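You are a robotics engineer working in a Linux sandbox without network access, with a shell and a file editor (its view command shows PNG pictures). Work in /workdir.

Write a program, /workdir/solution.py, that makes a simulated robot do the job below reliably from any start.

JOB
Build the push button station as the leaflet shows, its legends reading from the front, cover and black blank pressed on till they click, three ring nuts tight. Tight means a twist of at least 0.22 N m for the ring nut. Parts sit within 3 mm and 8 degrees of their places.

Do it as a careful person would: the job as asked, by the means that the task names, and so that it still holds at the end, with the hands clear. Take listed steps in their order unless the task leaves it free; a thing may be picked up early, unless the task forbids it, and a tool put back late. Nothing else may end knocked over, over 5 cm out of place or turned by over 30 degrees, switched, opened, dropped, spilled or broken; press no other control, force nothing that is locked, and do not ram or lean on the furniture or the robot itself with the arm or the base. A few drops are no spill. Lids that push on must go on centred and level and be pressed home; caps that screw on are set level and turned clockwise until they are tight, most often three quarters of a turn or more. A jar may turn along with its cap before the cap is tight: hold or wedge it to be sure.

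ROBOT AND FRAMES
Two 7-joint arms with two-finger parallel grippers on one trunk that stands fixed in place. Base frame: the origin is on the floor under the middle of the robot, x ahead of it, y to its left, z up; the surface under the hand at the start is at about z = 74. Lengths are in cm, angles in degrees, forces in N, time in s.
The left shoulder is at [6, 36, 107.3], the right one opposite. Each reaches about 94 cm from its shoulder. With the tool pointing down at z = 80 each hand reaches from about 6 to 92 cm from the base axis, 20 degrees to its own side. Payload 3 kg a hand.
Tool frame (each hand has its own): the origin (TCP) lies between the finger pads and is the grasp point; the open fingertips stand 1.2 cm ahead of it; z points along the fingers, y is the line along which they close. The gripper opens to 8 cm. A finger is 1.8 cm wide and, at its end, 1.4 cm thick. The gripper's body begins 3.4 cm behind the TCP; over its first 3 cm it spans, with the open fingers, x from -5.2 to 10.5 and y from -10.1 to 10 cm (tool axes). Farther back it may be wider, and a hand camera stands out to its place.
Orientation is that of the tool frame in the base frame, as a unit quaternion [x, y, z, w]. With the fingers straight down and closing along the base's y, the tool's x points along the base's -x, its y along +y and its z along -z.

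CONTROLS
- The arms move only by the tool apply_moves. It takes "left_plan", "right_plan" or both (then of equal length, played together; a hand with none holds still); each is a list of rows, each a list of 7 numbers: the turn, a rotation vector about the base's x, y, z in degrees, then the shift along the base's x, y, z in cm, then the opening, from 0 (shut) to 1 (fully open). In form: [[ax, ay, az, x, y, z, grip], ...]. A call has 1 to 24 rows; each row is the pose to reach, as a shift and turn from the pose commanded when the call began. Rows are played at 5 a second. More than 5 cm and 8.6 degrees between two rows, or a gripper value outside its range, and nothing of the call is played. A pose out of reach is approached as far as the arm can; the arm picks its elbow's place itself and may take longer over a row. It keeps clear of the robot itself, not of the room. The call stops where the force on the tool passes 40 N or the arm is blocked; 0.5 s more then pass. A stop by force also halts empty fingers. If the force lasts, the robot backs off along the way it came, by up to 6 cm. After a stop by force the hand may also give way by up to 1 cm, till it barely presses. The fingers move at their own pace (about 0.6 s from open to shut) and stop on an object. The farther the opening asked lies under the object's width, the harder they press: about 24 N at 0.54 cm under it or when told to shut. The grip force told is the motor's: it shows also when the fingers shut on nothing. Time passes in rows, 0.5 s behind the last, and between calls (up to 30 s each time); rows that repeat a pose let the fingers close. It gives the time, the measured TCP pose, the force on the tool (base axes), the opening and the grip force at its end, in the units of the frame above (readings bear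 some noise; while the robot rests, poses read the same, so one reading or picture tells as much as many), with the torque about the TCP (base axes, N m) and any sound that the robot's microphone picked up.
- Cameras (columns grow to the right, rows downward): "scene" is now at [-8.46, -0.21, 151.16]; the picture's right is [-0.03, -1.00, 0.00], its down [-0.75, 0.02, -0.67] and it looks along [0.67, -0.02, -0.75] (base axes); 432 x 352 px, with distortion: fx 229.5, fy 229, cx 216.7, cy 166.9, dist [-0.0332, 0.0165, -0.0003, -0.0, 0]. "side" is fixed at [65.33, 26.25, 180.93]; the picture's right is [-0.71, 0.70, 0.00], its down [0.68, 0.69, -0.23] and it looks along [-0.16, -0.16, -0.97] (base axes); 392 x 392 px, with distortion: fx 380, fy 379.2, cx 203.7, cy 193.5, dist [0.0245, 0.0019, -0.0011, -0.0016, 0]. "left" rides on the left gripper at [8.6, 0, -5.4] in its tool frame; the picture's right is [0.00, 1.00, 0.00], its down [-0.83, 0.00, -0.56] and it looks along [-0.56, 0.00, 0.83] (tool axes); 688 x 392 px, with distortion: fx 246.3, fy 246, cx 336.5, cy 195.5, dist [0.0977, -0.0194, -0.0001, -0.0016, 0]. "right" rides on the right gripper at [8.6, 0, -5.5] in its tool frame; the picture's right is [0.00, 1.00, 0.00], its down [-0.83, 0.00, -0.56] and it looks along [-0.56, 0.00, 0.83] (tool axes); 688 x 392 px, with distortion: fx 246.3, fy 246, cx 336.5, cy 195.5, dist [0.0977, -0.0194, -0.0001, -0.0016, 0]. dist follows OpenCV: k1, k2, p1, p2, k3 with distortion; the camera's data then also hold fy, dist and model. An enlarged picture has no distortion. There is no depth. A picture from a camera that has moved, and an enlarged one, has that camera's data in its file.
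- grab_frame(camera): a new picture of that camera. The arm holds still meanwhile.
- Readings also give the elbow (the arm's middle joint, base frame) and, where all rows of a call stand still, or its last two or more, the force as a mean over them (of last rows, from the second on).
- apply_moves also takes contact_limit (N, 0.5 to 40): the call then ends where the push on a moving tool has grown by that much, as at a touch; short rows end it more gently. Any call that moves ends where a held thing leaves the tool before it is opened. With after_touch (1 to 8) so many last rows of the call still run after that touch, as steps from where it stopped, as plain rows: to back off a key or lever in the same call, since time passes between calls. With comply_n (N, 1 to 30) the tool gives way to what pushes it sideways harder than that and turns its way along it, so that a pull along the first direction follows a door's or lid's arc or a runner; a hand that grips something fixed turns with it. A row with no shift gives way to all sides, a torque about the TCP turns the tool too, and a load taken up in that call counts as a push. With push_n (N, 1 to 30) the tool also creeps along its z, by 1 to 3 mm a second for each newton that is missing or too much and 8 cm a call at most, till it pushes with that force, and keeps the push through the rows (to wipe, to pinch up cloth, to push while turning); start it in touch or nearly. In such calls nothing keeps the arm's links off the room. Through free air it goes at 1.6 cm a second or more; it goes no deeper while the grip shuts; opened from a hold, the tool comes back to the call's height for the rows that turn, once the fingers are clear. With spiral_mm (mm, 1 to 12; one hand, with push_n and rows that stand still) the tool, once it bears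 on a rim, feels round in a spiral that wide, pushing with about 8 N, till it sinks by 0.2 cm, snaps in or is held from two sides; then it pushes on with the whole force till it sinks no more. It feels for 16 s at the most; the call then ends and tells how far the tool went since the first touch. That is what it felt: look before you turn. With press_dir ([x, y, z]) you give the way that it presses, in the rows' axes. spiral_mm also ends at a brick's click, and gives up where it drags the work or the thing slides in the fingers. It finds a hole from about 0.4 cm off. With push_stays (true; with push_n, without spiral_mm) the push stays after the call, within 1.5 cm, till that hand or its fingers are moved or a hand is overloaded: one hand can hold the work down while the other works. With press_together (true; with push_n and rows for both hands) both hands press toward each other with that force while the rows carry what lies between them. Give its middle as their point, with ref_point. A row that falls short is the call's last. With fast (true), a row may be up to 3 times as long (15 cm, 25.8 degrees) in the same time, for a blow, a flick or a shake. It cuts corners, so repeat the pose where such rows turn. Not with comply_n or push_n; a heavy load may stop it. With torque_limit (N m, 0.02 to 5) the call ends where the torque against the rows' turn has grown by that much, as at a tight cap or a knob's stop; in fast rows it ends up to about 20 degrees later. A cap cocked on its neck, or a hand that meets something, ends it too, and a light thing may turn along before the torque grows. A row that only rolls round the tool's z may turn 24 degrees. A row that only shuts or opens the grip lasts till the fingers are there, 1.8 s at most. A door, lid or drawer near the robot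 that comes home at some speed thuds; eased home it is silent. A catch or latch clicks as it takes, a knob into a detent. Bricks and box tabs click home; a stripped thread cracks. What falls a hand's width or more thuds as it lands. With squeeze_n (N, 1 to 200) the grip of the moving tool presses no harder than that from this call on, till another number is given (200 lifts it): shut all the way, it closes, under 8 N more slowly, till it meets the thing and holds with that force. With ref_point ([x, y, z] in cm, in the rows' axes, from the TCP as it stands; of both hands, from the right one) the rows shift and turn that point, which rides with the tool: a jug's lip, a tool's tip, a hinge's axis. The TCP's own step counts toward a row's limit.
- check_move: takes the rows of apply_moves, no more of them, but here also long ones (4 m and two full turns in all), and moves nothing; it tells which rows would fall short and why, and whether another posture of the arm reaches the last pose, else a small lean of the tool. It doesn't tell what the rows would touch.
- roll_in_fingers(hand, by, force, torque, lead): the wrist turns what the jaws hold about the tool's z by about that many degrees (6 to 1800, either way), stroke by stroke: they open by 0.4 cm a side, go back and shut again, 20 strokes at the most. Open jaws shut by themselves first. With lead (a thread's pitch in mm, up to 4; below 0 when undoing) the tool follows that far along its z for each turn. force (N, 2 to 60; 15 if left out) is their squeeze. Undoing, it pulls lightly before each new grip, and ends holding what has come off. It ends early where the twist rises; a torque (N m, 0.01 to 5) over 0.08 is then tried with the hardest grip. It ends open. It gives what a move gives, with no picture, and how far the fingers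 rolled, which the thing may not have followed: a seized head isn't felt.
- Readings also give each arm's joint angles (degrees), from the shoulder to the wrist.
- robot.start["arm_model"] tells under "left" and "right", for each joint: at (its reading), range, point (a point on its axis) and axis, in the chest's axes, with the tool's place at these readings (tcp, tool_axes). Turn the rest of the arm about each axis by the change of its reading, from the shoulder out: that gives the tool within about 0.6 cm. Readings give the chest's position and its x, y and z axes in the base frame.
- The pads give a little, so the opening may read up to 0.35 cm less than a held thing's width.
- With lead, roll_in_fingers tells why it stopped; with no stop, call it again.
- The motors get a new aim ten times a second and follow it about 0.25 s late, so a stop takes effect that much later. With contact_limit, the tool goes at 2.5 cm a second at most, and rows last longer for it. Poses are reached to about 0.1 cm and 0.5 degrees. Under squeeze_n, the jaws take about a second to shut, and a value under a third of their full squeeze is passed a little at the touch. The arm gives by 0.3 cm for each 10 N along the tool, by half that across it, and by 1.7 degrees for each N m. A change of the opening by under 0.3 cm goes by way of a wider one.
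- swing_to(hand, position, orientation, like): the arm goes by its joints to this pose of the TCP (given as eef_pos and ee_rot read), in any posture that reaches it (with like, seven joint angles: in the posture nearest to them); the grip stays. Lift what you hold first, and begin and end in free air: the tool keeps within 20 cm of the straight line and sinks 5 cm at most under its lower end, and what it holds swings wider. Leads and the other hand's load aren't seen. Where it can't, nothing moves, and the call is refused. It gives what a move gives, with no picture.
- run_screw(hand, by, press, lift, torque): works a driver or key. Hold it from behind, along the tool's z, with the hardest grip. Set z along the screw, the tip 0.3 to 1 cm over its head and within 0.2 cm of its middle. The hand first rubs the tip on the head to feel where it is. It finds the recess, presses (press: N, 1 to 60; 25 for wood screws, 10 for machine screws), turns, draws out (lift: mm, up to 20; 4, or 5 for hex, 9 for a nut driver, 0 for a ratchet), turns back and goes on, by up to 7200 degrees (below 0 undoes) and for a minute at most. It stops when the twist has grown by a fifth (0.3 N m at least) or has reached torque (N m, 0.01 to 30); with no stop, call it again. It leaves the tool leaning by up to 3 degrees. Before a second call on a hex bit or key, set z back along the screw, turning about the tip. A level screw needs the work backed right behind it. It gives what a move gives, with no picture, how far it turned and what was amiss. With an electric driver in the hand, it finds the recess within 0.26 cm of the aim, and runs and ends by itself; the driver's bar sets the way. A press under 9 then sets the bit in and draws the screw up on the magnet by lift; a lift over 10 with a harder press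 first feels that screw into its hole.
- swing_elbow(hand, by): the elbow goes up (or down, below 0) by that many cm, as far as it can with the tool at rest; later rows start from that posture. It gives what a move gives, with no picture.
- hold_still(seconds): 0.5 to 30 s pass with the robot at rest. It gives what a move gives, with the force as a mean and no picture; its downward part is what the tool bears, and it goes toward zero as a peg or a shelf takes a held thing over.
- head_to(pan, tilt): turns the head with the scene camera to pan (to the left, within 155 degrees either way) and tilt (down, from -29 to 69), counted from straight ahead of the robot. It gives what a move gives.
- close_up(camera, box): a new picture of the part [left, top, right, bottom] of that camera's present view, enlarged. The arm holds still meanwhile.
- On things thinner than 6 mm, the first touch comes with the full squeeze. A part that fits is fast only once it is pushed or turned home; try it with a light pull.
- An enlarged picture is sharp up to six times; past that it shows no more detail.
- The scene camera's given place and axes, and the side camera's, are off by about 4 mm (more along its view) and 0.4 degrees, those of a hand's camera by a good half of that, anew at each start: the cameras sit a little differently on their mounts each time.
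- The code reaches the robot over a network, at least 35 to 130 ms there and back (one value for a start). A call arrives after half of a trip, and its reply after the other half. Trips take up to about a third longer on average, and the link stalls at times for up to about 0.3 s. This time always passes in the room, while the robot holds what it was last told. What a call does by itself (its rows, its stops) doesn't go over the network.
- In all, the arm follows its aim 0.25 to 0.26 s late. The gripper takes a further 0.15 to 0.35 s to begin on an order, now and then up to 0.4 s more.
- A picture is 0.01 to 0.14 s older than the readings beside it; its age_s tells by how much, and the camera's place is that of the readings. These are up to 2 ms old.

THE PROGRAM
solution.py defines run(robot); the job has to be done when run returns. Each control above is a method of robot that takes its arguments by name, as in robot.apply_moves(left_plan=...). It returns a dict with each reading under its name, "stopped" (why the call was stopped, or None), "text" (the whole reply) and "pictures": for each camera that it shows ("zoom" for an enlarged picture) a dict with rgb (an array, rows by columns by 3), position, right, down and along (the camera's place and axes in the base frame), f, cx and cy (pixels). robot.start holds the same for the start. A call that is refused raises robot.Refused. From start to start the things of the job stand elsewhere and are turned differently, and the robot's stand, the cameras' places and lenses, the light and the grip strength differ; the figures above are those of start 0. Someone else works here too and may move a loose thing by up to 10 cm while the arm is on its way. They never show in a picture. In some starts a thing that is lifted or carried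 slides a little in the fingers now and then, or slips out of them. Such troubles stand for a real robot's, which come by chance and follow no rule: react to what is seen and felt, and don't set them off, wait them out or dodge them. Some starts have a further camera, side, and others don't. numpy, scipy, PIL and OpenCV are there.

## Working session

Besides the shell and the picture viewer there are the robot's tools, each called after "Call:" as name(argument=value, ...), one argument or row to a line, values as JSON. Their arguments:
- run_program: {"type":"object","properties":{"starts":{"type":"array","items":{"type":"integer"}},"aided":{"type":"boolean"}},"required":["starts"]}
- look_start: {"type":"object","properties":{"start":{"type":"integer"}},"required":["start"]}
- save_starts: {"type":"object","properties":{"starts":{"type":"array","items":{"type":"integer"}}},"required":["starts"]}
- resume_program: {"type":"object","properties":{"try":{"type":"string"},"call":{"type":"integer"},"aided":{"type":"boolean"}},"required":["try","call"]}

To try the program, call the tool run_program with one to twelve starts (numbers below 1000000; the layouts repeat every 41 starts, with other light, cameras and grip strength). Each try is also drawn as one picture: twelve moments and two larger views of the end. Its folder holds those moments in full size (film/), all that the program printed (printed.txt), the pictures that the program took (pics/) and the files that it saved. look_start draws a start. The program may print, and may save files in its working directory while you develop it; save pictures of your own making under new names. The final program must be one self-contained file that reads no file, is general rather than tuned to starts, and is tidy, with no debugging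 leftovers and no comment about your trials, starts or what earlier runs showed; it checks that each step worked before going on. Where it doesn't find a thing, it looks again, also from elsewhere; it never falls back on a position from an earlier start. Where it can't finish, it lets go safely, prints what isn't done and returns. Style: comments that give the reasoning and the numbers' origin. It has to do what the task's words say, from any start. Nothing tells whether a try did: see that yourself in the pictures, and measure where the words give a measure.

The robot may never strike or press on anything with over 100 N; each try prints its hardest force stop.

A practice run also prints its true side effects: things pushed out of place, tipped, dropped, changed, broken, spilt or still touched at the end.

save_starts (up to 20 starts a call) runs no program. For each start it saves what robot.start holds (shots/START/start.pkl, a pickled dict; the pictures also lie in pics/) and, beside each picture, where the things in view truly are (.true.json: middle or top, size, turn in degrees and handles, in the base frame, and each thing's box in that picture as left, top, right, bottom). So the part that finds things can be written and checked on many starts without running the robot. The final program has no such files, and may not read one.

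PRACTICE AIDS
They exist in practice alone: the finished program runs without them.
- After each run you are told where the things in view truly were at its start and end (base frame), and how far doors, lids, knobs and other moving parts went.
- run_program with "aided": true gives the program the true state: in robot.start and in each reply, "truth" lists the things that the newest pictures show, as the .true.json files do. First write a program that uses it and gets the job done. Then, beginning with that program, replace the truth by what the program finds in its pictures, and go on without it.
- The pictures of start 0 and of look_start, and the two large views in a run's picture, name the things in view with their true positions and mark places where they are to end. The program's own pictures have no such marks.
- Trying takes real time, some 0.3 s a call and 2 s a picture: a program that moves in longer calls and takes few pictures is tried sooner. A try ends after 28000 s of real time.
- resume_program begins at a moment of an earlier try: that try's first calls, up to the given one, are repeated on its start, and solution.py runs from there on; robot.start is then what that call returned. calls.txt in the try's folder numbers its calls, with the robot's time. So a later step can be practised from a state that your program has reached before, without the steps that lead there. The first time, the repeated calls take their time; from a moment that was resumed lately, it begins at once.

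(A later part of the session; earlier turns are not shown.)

Call:
run_program(
  starts=[40,400,401,402,403,404,405,406,407,408],
  aided=false,
)

```text
start 40: the program ran to its end; ended at 917 s after 498 calls; force stops 0; side effects: none; picture: runs/052_start40/film.png
truly, at the start (base frame, cm): white button operator middle [57.1, 20.8, 78.3], turned -56.0 degrees; white legend plate middle [34.0, -33.0, 75.9], turned -90.0 degrees; green button operator middle [30.7, 4.3, 78.3], turned 146.0 degrees; green legend plate middle [34.0, -40.0, 75.9], turned -90.0 degrees; red button operator middle [47.5, 21.5, 78.3], turned -42.0 degrees; red legend plate middle [34.0, -26.0, 75.9], turned -90.0 degrees; station cover middle [54.8, -8.0, 76.5], turned -90.0 degrees; ring nut middle [45.0, -27.5, 75.4], turned -90.0 degrees; ring nut middle [50.0, -33.7, 75.4], turned -90.0 degrees; ring nut middle [45.0, -39.9, 75.4], turned -90.0 degrees; black hole blank middle [54.6, 10.9, 75.7], turned -2.0 degrees; leaflet middle [76.0, -13.6, 87.3], turned -82.0 degrees; blue work shirt middle [56.7, -57.7, 78.4]; green kit board middle [44.0, -8.0, 75.0], turned -90.0 degrees; station box middle [43.0, -7.0, 76.8], turned -90.0 degrees
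truly, at the end (base frame, cm): white button operator middle [42.6, 1.8, 79.0], turned -2.0 degrees; white legend plate middle [43.2, 1.8, 79.9], turned -90.0 degrees; green button operator middle [42.5, -4.7, 79.0], turned 88.0 degrees; green legend plate middle [43.1, -4.7, 79.9], turned -90.0 degrees; red button operator middle [42.5, -11.1, 79.0], turned -91.0 degrees; red legend plate middle [43.1, -11.2, 79.9], turned -91.0 degrees; station cover middle [42.9, -7.9, 79.1], turned -90.0 degrees; ring nut middle [42.5, -4.7, 80.6], turned -148.0 degrees; ring nut middle [42.6, 1.8, 80.6], turned -15.0 degrees; ring nut middle [42.5, -11.1, 80.6], turned 169.0 degrees; black hole blank middle [42.4, -17.7, 79.9], turned -76.0 degrees; blue work shirt middle [56.7, -57.7, 78.4]; orange relay middle [51.9, -87.2, 77.7], turned -90.0 degrees
The station is built.

start 400: the program ran to its end; ended at 964 s after 505 calls; force stops 0; side effects: none; picture: runs/052_start400/film.png
truly, at the start (base frame, cm): white button operator middle [35.2, 34.9, 77.4], turned -86.0 degrees; white legend plate middle [34.0, -33.0, 75.9], turned -90.0 degrees; green button operator middle [49.2, 17.2, 78.3], turned -1.0 degrees; green legend plate middle [34.0, -40.0, 75.9], turned -90.0 degrees; red button operator middle [41.1, 26.4, 78.3], turned 19.0 degrees; red legend plate middle [34.0, -26.0, 75.9], turned -90.0 degrees; station cover middle [54.8, -8.0, 76.5], turned -90.0 degrees; ring nut middle [46.2, -27.6, 75.4], turned -23.0 degrees; ring nut middle [50.0, -33.7, 75.4], turned -90.0 degrees; ring nut middle [48.2, -39.9, 75.4], turned -135.0 degrees; black hole blank middle [55.0, 12.0, 75.7], turned -90.0 degrees; station box middle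 [43.0, -7.0, 76.8], turned -90.0 degrees; green kit board middle [44.0, -8.0, 75.0], turned -90.0 degrees; leaflet middle [83.3, 2.5, 87.3], turned -89.0 degrees
truly, at the end (base frame, cm): white button operator middle [42.5, 1.7, 79.0], turned -2.0 degrees; white legend plate middle [43.0, 1.7, 79.9], turned -90.0 degrees; green button operator middle [42.5, -4.8, 79.0], turned -2.0 degrees; green legend plate middle [43.1, -4.8, 79.9], turned -90.0 degrees; red button operator middle [42.5, -11.3, 79.0], turned -2.0 degrees; red legend plate middle [43.1, -11.3, 79.9], turned -89.0 degrees; station cover middle [42.9, -8.0, 79.1], turned -90.0 degrees; ring nut middle [42.5, -11.3, 80.6], turned -146.0 degrees; ring nut middle [42.5, 1.7, 80.6], turned -57.0 degrees; ring nut middle [42.5, -4.8, 80.6], turned -57.0 degrees; black hole blank middle [42.5, -17.8, 79.9], turned -157.0 degrees; blue work shirt middle [56.7, -57.7, 78.4]; orange relay middle [51.9, -87.2, 77.7], turned -90.0 degrees
Setback: the green operator is hidden, or no longer where it was
Setback: the blank slipped out of the fingers
The station is built.

start 401: the program ran to its end; ended at 974 s after 504 calls; force stops 0; side effects: none; picture: runs/052_start401/film.png
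truly, at the start (base frame, cm): white button operator middle [33.2, 6.3, 78.3], turned 102.0 degrees; white legend plate middle [34.0, -23.0, 75.9], turned -90.0 degrees; green button operator middle [34.9, 23.4, 78.3], turned -79.0 degrees; green legend plate middle [34.0, -30.0, 75.9], turned -90.0 degrees; red button operator middle [59.6, 29.7, 78.3], turned -177.0 degrees; red legend plate middle [34.0, -16.0, 75.9], turned -90.0 degrees; station cover middle [54.8, 2.0, 76.5], turned -90.0 degrees; ring nut middle [45.0, -17.5, 75.4], turned -90.0 degrees; ring nut middle [50.0, -23.7, 75.4], turned -90.0 degrees; ring nut middle [45.0, -29.9, 75.4], turned -90.0 degrees; black hole blank middle [55.0, 22.0, 75.7], turned -90.0 degrees; station box middle [43.0, 3.0, 76.8], turned -90.0 degrees; green kit board middle [44.0, 2.0, 75.0], turned -90.0 degrees; leaflet middle [83.8, 6.5, 87.3], turned -100.0 degrees
truly, at the end (base frame, cm): white button operator middle [42.6, 11.8, 79.0], turned 178.0 degrees; white legend plate middle [43.2, 11.8, 79.9], turned -91.0 degrees; green button operator middle [42.6, 5.3, 79.0], turned -92.0 degrees; green legend plate middle [43.2, 5.3, 79.9], turned -90.0 degrees; red button operator middle [42.6, -1.2, 79.0], turned 179.0 degrees; red legend plate middle [43.1, -1.2, 79.9], turned -90.0 degrees; station cover middle [43.0, 2.0, 79.1], turned -90.0 degrees; ring nut middle [42.6, 5.3, 80.6], turned -58.0 degrees; ring nut middle [42.6, 11.8, 80.6], turned 123.0 degrees; ring nut middle [42.6, -1.2, 80.6], turned 168.0 degrees; black hole blank middle [42.5, -7.7, 79.9], turned 176.0 degrees; orange relay middle [51.9, -77.2, 77.7], turned -90.0 degrees; blue topped relay middle [51.9, -83.8, 77.7], turned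 -90.0 degrees; blue work shirt middle [56.7, -47.7, 78.4]; grey timer middle [58.5, -77.2, 77.9], turned -90.0 degrees
Setback: the fingers shut to 0.0 cm on the white nut
The station is built.

start 402: the program ran to its end; ended at 788 s after 440 calls; force stops 0; side effects: none; picture: runs/052_start402/film.png
truly, at the start (base frame, cm): white button operator middle [34.9, 4.6, 78.3], turned -29.0 degrees; white legend plate middle [34.0, -38.0, 75.9], turned -90.0 degrees; green button operator middle [38.5, 14.4, 78.3], turned 11.0 degrees; green legend plate middle [34.0, -45.0, 75.9], turned -90.0 degrees; red button operator middle [33.3, -3.9, 78.3], turned 45.0 degrees; red legend plate middle [34.0, -31.0, 75.9], turned -90.0 degrees; station cover middle [54.8, -13.0, 76.5], turned -90.0 degrees; ring nut middle [45.0, -32.5, 75.4], turned -90.0 degrees; ring nut middle [50.0, -38.7, 75.4], turned -90.0 degrees; ring nut middle [45.0, -44.9, 75.4], turned -90.0 degrees; black hole blank middle [56.3, 8.4, 75.7], turned -66.0 degrees; leaflet middle [75.7, -4.6, 87.3], turned -85.0 degrees; station box middle [43.0, -12.0, 76.8], turned -90.0 degrees; green kit board middle [44.0, -13.0, 75.0], turned -90.0 degrees; blue work shirt middle [56.7, -62.7, 78.4]
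truly, at the end (base frame, cm): white button operator middle [42.6, -3.2, 79.0], turned -91.0 degrees; white legend plate middle [43.2, -3.2, 79.9], turned -90.0 degrees; green button operator middle [42.6, -9.7, 79.0], turned -2.0 degrees; green legend plate middle [43.2, -9.7, 79.9], turned -89.0 degrees; red button operator middle [42.6, -16.2, 79.0], turned -2.0 degrees; red legend plate middle [43.2, -16.2, 79.9], turned -90.0 degrees; station cover middle [43.0, -12.9, 79.1], turned -90.0 degrees; ring nut middle [42.6, -9.7, 80.6], turned -149.0 degrees; ring nut middle [42.6, -3.2, 80.6], turned -100.0 degrees; ring nut middle [42.6, -16.2, 80.6], turned -58.0 degrees; black hole blank middle [42.6, -22.7, 79.9], turned -146.0 degrees; blue work shirt middle [56.7, -62.7, 78.4]
The station is built.

start 403: the program ran to its end; ended at 872 s after 487 calls; force stops 0; side effects: none; picture: runs/052_start403/film.png
truly, at the start (base frame, cm): white button operator middle [63.4, 23.2, 78.3], turned 82.0 degrees; white legend plate middle [39.0, -28.0, 75.9], turned -90.0 degrees; green button operator middle [71.1, 17.3, 77.4], turned -10.0 degrees; green legend plate middle [39.0, -35.0, 75.9], turned -90.0 degrees; red button operator middle [39.5, 7.8, 78.3], turned 160.0 degrees; red legend plate middle [39.0, -21.0, 75.9], turned -90.0 degrees; station cover middle [59.8, -3.0, 76.5], turned -90.0 degrees; ring nut middle [49.3, -23.8, 75.4], turned 90.0 degrees; ring nut middle [55.7, -25.6, 75.4], turned 3.0 degrees; ring nut middle [49.7, -30.5, 75.4], turned 163.0 degrees; black hole blank middle [60.7, 14.3, 75.7], turned 5.0 degrees; station box middle [48.0, -2.0, 76.8], turned -90.0 degrees; green kit board middle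 [49.0, -3.0, 75.0], turned -90.0 degrees; blue work shirt middle [61.7, -52.7, 78.4]
truly, at the end (base frame, cm): white button operator middle [47.6, 6.8, 79.0], turned 178.0 degrees; white legend plate middle [48.2, 6.8, 79.9], turned -90.0 degrees; green button operator middle [47.5, 0.3, 79.0], turned -91.0 degrees; green legend plate middle [48.2, 0.3, 79.9], turned -90.0 degrees; red button operator middle [47.6, -6.1, 79.0], turned 90.0 degrees; red legend plate middle [48.1, -6.2, 79.9], turned -90.0 degrees; station cover middle [48.0, -2.9, 79.1], turned -90.0 degrees; ring nut middle [47.5, 0.3, 80.6], turned 32.0 degrees; ring nut middle [47.6, 6.8, 80.6], turned 121.0 degrees; ring nut middle [47.6, -6.1, 80.6], turned 79.0 degrees; black hole blank middle [47.5, -12.7, 79.9], turned -131.0 degrees; orange relay middle [56.9, -82.2, 77.7], turned -90.0 degrees; blue work shirt middle [61.7, -52.7, 78.4]
The station is built.

start 404: the program ran to its end; ended at 927 s after 501 calls; force stops 1, the hardest at 40 N; side effects: none; picture: runs/052_start404/film.png
truly, at the start (base frame, cm): white button operator middle [25.6, 14.2, 77.9], turned 49.0 degrees; white legend plate middle [34.0, -33.0, 75.9], turned -90.0 degrees; green button operator middle [39.4, 33.4, 75.9], turned 150.0 degrees; green legend plate middle [34.0, -40.0, 75.9], turned -90.0 degrees; red button operator middle [65.3, 16.6, 77.4], turned 81.0 degrees; red legend plate middle [34.0, -26.0, 75.9], turned -90.0 degrees; station cover middle [54.8, -8.0, 76.5], turned -90.0 degrees; ring nut middle [45.0, -27.5, 75.4], turned -90.0 degrees; ring nut middle [50.4, -30.3, 75.4], turned -11.0 degrees; ring nut middle [44.7, -37.6, 75.4], turned 39.0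 degrees; black hole blank middle [55.0, 12.0, 75.7], turned -90.0 degrees; station box middle [43.0, -7.0, 76.8], turned -90.0 degrees; green kit board middle [44.0, -8.0, 75.0], turned -90.0 degrees; leaflet middle [83.4, -5.1, 87.3], turned -92.0 degrees
truly, at the end (base frame, cm): white button operator middle [42.6, 1.8, 79.0], turned 88.0 degrees; white legend plate middle [43.2, 1.8, 79.9], turned -90.0 degrees; green button operator middle [42.6, -4.7, 79.0], turned -92.0 degrees; green legend plate middle [43.2, -4.7, 79.9], turned -90.0 degrees; red button operator middle [42.6, -11.1, 79.0], turned 89.0 degrees; red legend plate middle [43.2, -11.2, 79.9], turned -91.0 degrees; station cover middle [43.0, -8.0, 79.1], turned -90.0 degrees; ring nut middle [42.6, -4.7, 80.6], turned -147.0 degrees; ring nut middle [42.6, 1.8, 80.6], turned 120.0 degrees; ring nut middle [42.6, -11.1, 80.6], turned -57.0 degrees; black hole blank middle [42.5, -17.7, 79.9], turned -171.0 degrees; blue work shirt middle [56.7, -57.7, 78.4]; orange relay middle [51.9, -87.2, 77.7], turned -90.0 degrees
The station is built.

start 405: the program ran to its end; ended at 893 s after 492 calls; force stops 0; side effects: none; picture: runs/052_start405/film.png
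truly, at the start (base frame, cm): white button operator middle [29.5, 6.5, 78.3], turned 87.0 degrees; white legend plate middle [34.0, -28.0, 75.9], turned -90.0 degrees; green button operator middle [55.8, 39.5, 77.4], turned -135.0 degrees; green legend plate middle [34.0, -35.0, 75.9], turned -90.0 degrees; red button operator middle [30.3, 0.9, 78.3], turned 19.0 degrees; red legend plate middle [34.0, -21.0, 75.9], turned -90.0 degrees; station cover middle [54.8, -3.0, 76.5], turned -90.0 degrees; ring nut middle [45.0, -22.5, 75.4], turned -90.0 degrees; ring nut middle [50.0, -28.7, 75.4], turned -90.0 degrees; ring nut middle [43.2, -32.9, 75.4], turned -67.0 degrees; black hole blank middle [55.0, 17.0, 75.7], turned -90.0 degrees; leaflet middle [82.7, -12.7, 87.3], turned -109.0 degrees; blue work shirt middle [56.7, -52.7, 78.4]; green kit board middle [44.0, -3.0, 75.0], turned -90.0 degrees; station box middle [43.0, -2.0, 76.8], turned -90.0 degrees
truly, at the end (base frame, cm): white button operator middle [42.6, 6.8, 79.0], turned 178.0 degrees; white legend plate middle [43.2, 6.8, 79.9], turned -90.0 degrees; green button operator middle [42.6, 0.3, 79.0], turned 179.0 degrees; green legend plate middle [43.2, 0.3, 79.9], turned -90.0 degrees; red button operator middle [42.6, -6.2, 79.0], turned 0.0 degrees; red legend plate middle [43.2, -6.2, 79.9], turned -90.0 degrees; station cover middle [43.0, -3.0, 79.1], turned -90.0 degrees; ring nut middle [42.6, 0.3, 80.6], turned -147.0 degrees; ring nut middle [42.6, 6.8, 80.6], turned -13.0 degrees; ring nut middle [42.6, -6.2, 80.6], turned -101.0 degrees; black hole blank middle [42.6, -12.7, 79.9], turned 164.0 degrees; blue work shirt middle [56.7, -52.7, 78.4]; orange relay middle [51.9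, -82.2, 77.7], turned -90.0 degrees; blue topped relay middle [51.9, -88.8, 77.7], turned -90.0 degrees; grey timer middle [58.5, -82.2, 77.9], turned -90.0 degrees
The station is built.

start 406: the program ran to its end; ended at 789 s after 442 calls; force stops 0; side effects: none; picture: runs/052_start406/film.png
truly, at the start (base frame, cm): white button operator middle [52.7, 32.1, 78.3], turned 99.0 degrees; white legend plate middle [44.0, -23.0, 75.9], turned -90.0 degrees; green button operator middle [78.9, 21.5, 77.4], turned 71.0 degrees; green legend plate middle [44.0, -30.0, 75.9], turned -90.0 degrees; red button operator middle [62.6, 44.4, 77.4], turned -88.0 degrees; red legend plate middle [44.0, -16.0, 75.9], turned -90.0 degrees; station cover middle [64.8, 2.0, 76.5], turned -90.0 degrees; ring nut middle [55.0, -17.5, 75.4], turned -90.0 degrees; ring nut middle [60.0, -23.7, 75.4], turned -90.0 degrees; ring nut middle [54.0, -29.2, 75.4], turned 54.0 degrees; black hole blank middle [65.0, 22.0, 75.7], turned -90.0 degrees; station box middle [53.0, 3.0, 76.8], turned -90.0 degrees; green kit board middle [54.0, 2.0, 75.0], turned -90.0 degrees
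truly, at the end (base frame, cm): white button operator middle [52.6, 11.8, 79.0], turned 178.0 degrees; white legend plate middle [53.1, 11.8, 79.9], turned -90.0 degrees; green button operator middle [52.6, 5.3, 79.0], turned -2.0 degrees; green legend plate middle [53.1, 5.3, 79.9], turned -90.0 degrees; red button operator middle [52.5, -1.2, 79.0], turned 179.0 degrees; red legend plate middle [53.2, -1.2, 79.9], turned -90.0 degrees; station cover middle [52.9, 2.0, 79.1], turned -90.0 degrees; ring nut middle [52.5, -1.2, 80.6], turned 170.0 degrees; ring nut middle [52.6, 5.3, 80.6], turned -102.0 degrees; ring nut middle [52.6, 11.8, 80.6], turned 123.0 degrees; black hole blank middle [52.6, -7.7, 79.9], turned 13.0 degrees; orange relay middle [61.9, -77.2, 77.7], turned -90.0 degrees
The station is built.

start 407: the program ran to its end; ended at 866 s after 469 calls; force stops 0; side effects: none; picture: runs/052_start407/film.png
truly, at the start (base frame, cm): white button operator middle [28.4, -5.9, 78.3], turned 152.0 degrees; white legend plate middle [34.0, -28.0, 75.9], turned -90.0 degrees; green button operator middle [54.4, 32.1, 78.3], turned -62.0 degrees; green legend plate middle [34.0, -35.0, 75.9], turned -90.0 degrees; red button operator middle [25.7, 13.4, 77.4], turned 170.0 degrees; red legend plate middle [34.0, -21.0, 75.9], turned -90.0 degrees; station cover middle [54.8, -3.0, 76.5], turned -90.0 degrees; ring nut middle [45.0, -22.5, 75.4], turned -90.0 degrees; ring nut middle [51.6, -27.1, 75.4], turned -40.0 degrees; ring nut middle [45.0, -34.9, 75.4], turned -90.0 degrees; black hole blank middle [55.0, 17.0, 75.7], turned -90.0 degrees; leaflet middle [82.6, -9.6, 87.3], turned -87.0 degrees; blue work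 shirt middle [56.7, -52.7, 78.4]; green kit board middle [44.0, -3.0, 75.0], turned -90.0 degrees; station box middle [43.0, -2.0, 76.8], turned -90.0 degrees
truly, at the end (base frame, cm): white button operator middle [42.6, 6.8, 79.0], turned -92.0 degrees; white legend plate middle [43.2, 6.8, 79.9], turned -89.0 degrees; green button operator middle [42.6, 0.3, 79.0], turned -92.0 degrees; green legend plate middle [43.2, 0.3, 79.9], turned -90.0 degrees; red button operator middle [42.6, -6.2, 79.0], turned 178.0 degrees; red legend plate middle [43.2, -6.2, 79.9], turned -90.0 degrees; station cover middle [43.0, -3.0, 79.1], turned -90.0 degrees; ring nut middle [42.6, -6.2, 80.6], turned 167.0 degrees; ring nut middle [42.6, 6.8, 80.6], turned 34.0 degrees; ring nut middle [42.6, 0.3, 80.6], turned -11.0 degrees; black hole blank middle [42.6, -12.7, 79.9], turned -176.0 degrees; blue work shirt middle [56.7, -52.7, 78.4]; orange relay middle [51.9, -82.2, 77.7], turned -90.0 degrees; blue topped relay middle [51.9, -88.8, 77.7], turned -90.0 degrees; grey timer middle [58.5, -82.2, 77.9], turned -90.0 degrees
The station is built.

start 408: the program ran to its end; ended at 863 s after 494 calls; force stops 0; side effects: none; picture: runs/052_start408/film.png
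truly, at the start (base frame, cm): white button operator middle [40.7, -4.9, 78.3], turned -92.0 degrees; white legend plate middle [44.0, -38.0, 75.9], turned -90.0 degrees; green button operator middle [56.9, 21.3, 78.3], turned 20.0 degrees; green legend plate middle [44.0, -45.0, 75.9], turned -90.0 degrees; red button operator middle [74.0, 8.3, 77.4], turned 13.0 degrees; red legend plate middle [44.0, -31.0, 75.9], turned -90.0 degrees; station cover middle [66.1, -20.5, 76.3], turned -98.0 degrees; ring nut middle [55.0, -32.5, 75.4], turned -90.0 degrees; ring nut middle [61.6, -36.1, 75.4], turned 142.0 degrees; ring nut middle [55.0, -44.9, 75.4], turned -90.0 degrees; black hole blank middle [66.0, 8.0, 75.7], turned 131.0 degrees; station box middle [53.0, -12.0, 76.8], turned -90.0 degrees; green kit board middle [54.0, -13.0, 75.0], turned -90.0 degrees; blue work shirt middle [66.7, -62.7, 78.4]; leaflet middle [91.6, -20.6, 87.3], turned -79.0 degrees
truly, at the end (base frame, cm): white button operator middle [52.6, -3.1, 79.0], turned 179.0 degrees; white legend plate middle [53.3, -3.2, 79.9], turned -91.0 degrees; green button operator middle [52.6, -9.7, 79.0], turned -2.0 degrees; green legend plate middle [53.2, -9.7, 79.9], turned -89.0 degrees; red button operator middle [52.5, -16.2, 79.0], turned -2.0 degrees; red legend plate middle [53.1, -16.2, 79.9], turned -91.0 degrees; station cover middle [53.0, -12.9, 79.1], turned -91.0 degrees; ring nut middle [52.6, -3.1, 80.6], turned -102.0 degrees; ring nut middle [52.5, -16.2, 80.6], turned 77.0 degrees; ring nut middle [52.6, -9.7, 80.6], turned -57.0 degrees; black hole blank middle [52.4, -22.7, 79.9], turned 49.0 degrees
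Setback: the white nut slipped out of the fingers
The station is built.
```

```bash
cd /workdir && ls runs/052_start404 | head; cat runs/052_start404/printed.txt | head; grep -n -i -E "force|stop" runs/052_start404/calls.txt | head -20; head -5 runs/052_start404/calls.txt; wc -l runs/052_start404/calls.txt
```

```text
calls.txt
film
film.png
pics
printed.txt
solution.py
The station is built.
1 4.0 s apply_moves
2 8.6 s apply_moves
3 9.7 s head_to
4 10.7 s hold_still
5 10.8 s close_up
501 runs/052_start404/calls.txt
```

View /workdir/runs/052_start404/film.png

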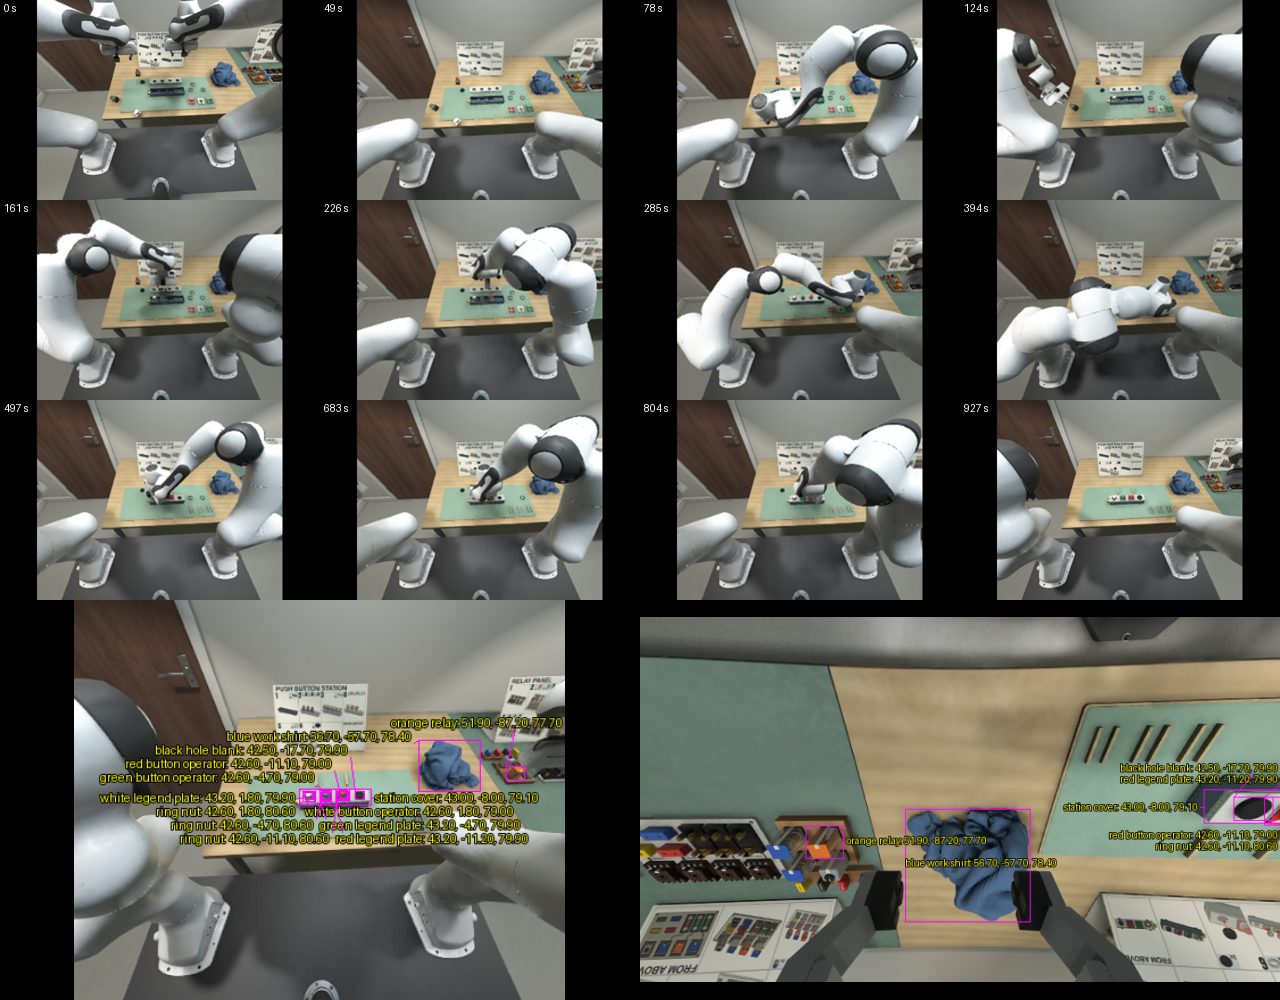

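```bash
cd /workdir && diff solution.py runs/052_start404/solution.py && echo same; awk '{print $4}' runs/052_start404/calls.txt | sort | uniq -c; awk 'NF>4' runs/052_start404/calls.txt | head; grep -n -E "stopped|contact_limit|push_n" solution.py | head -60
```

```text
same
    395 apply_moves
     43 check_move
     58 close_up
      1 head_to
      1 hold_still
      3 swing_to
1084:        return not self.reading['stopped']
1097:            raise Setback(f'the {self.side} arm stopped {distance:.1f} cm and {angle:.0f} degrees short')
1111:        if self.follow(self.route(start, goal, step=step), contact_limit=limit):
1116:        self.play([self.tool] * rows, push_n=force, press_dir=[0, 0, -1], **options)
1119:        """Turns the tool clockwise round the vertical through a point; true if nothing stopped it."""
1313:        arm.follow(arm.route(arm.tool, raised(arm.tool, rise), step=2), contact_limit=15)
1624:                arm.follow(arm.route(arm.tool, raised(backed(arm.tool, 3), 3), step=1), contact_limit=15)
1922:        arm.play(arm.route(arm.tool, pose(6 * way) @ arm.tool, step=0.4), push_n=4, press_dir=[0, 0, -1],
1923:                 contact_limit=15)
```

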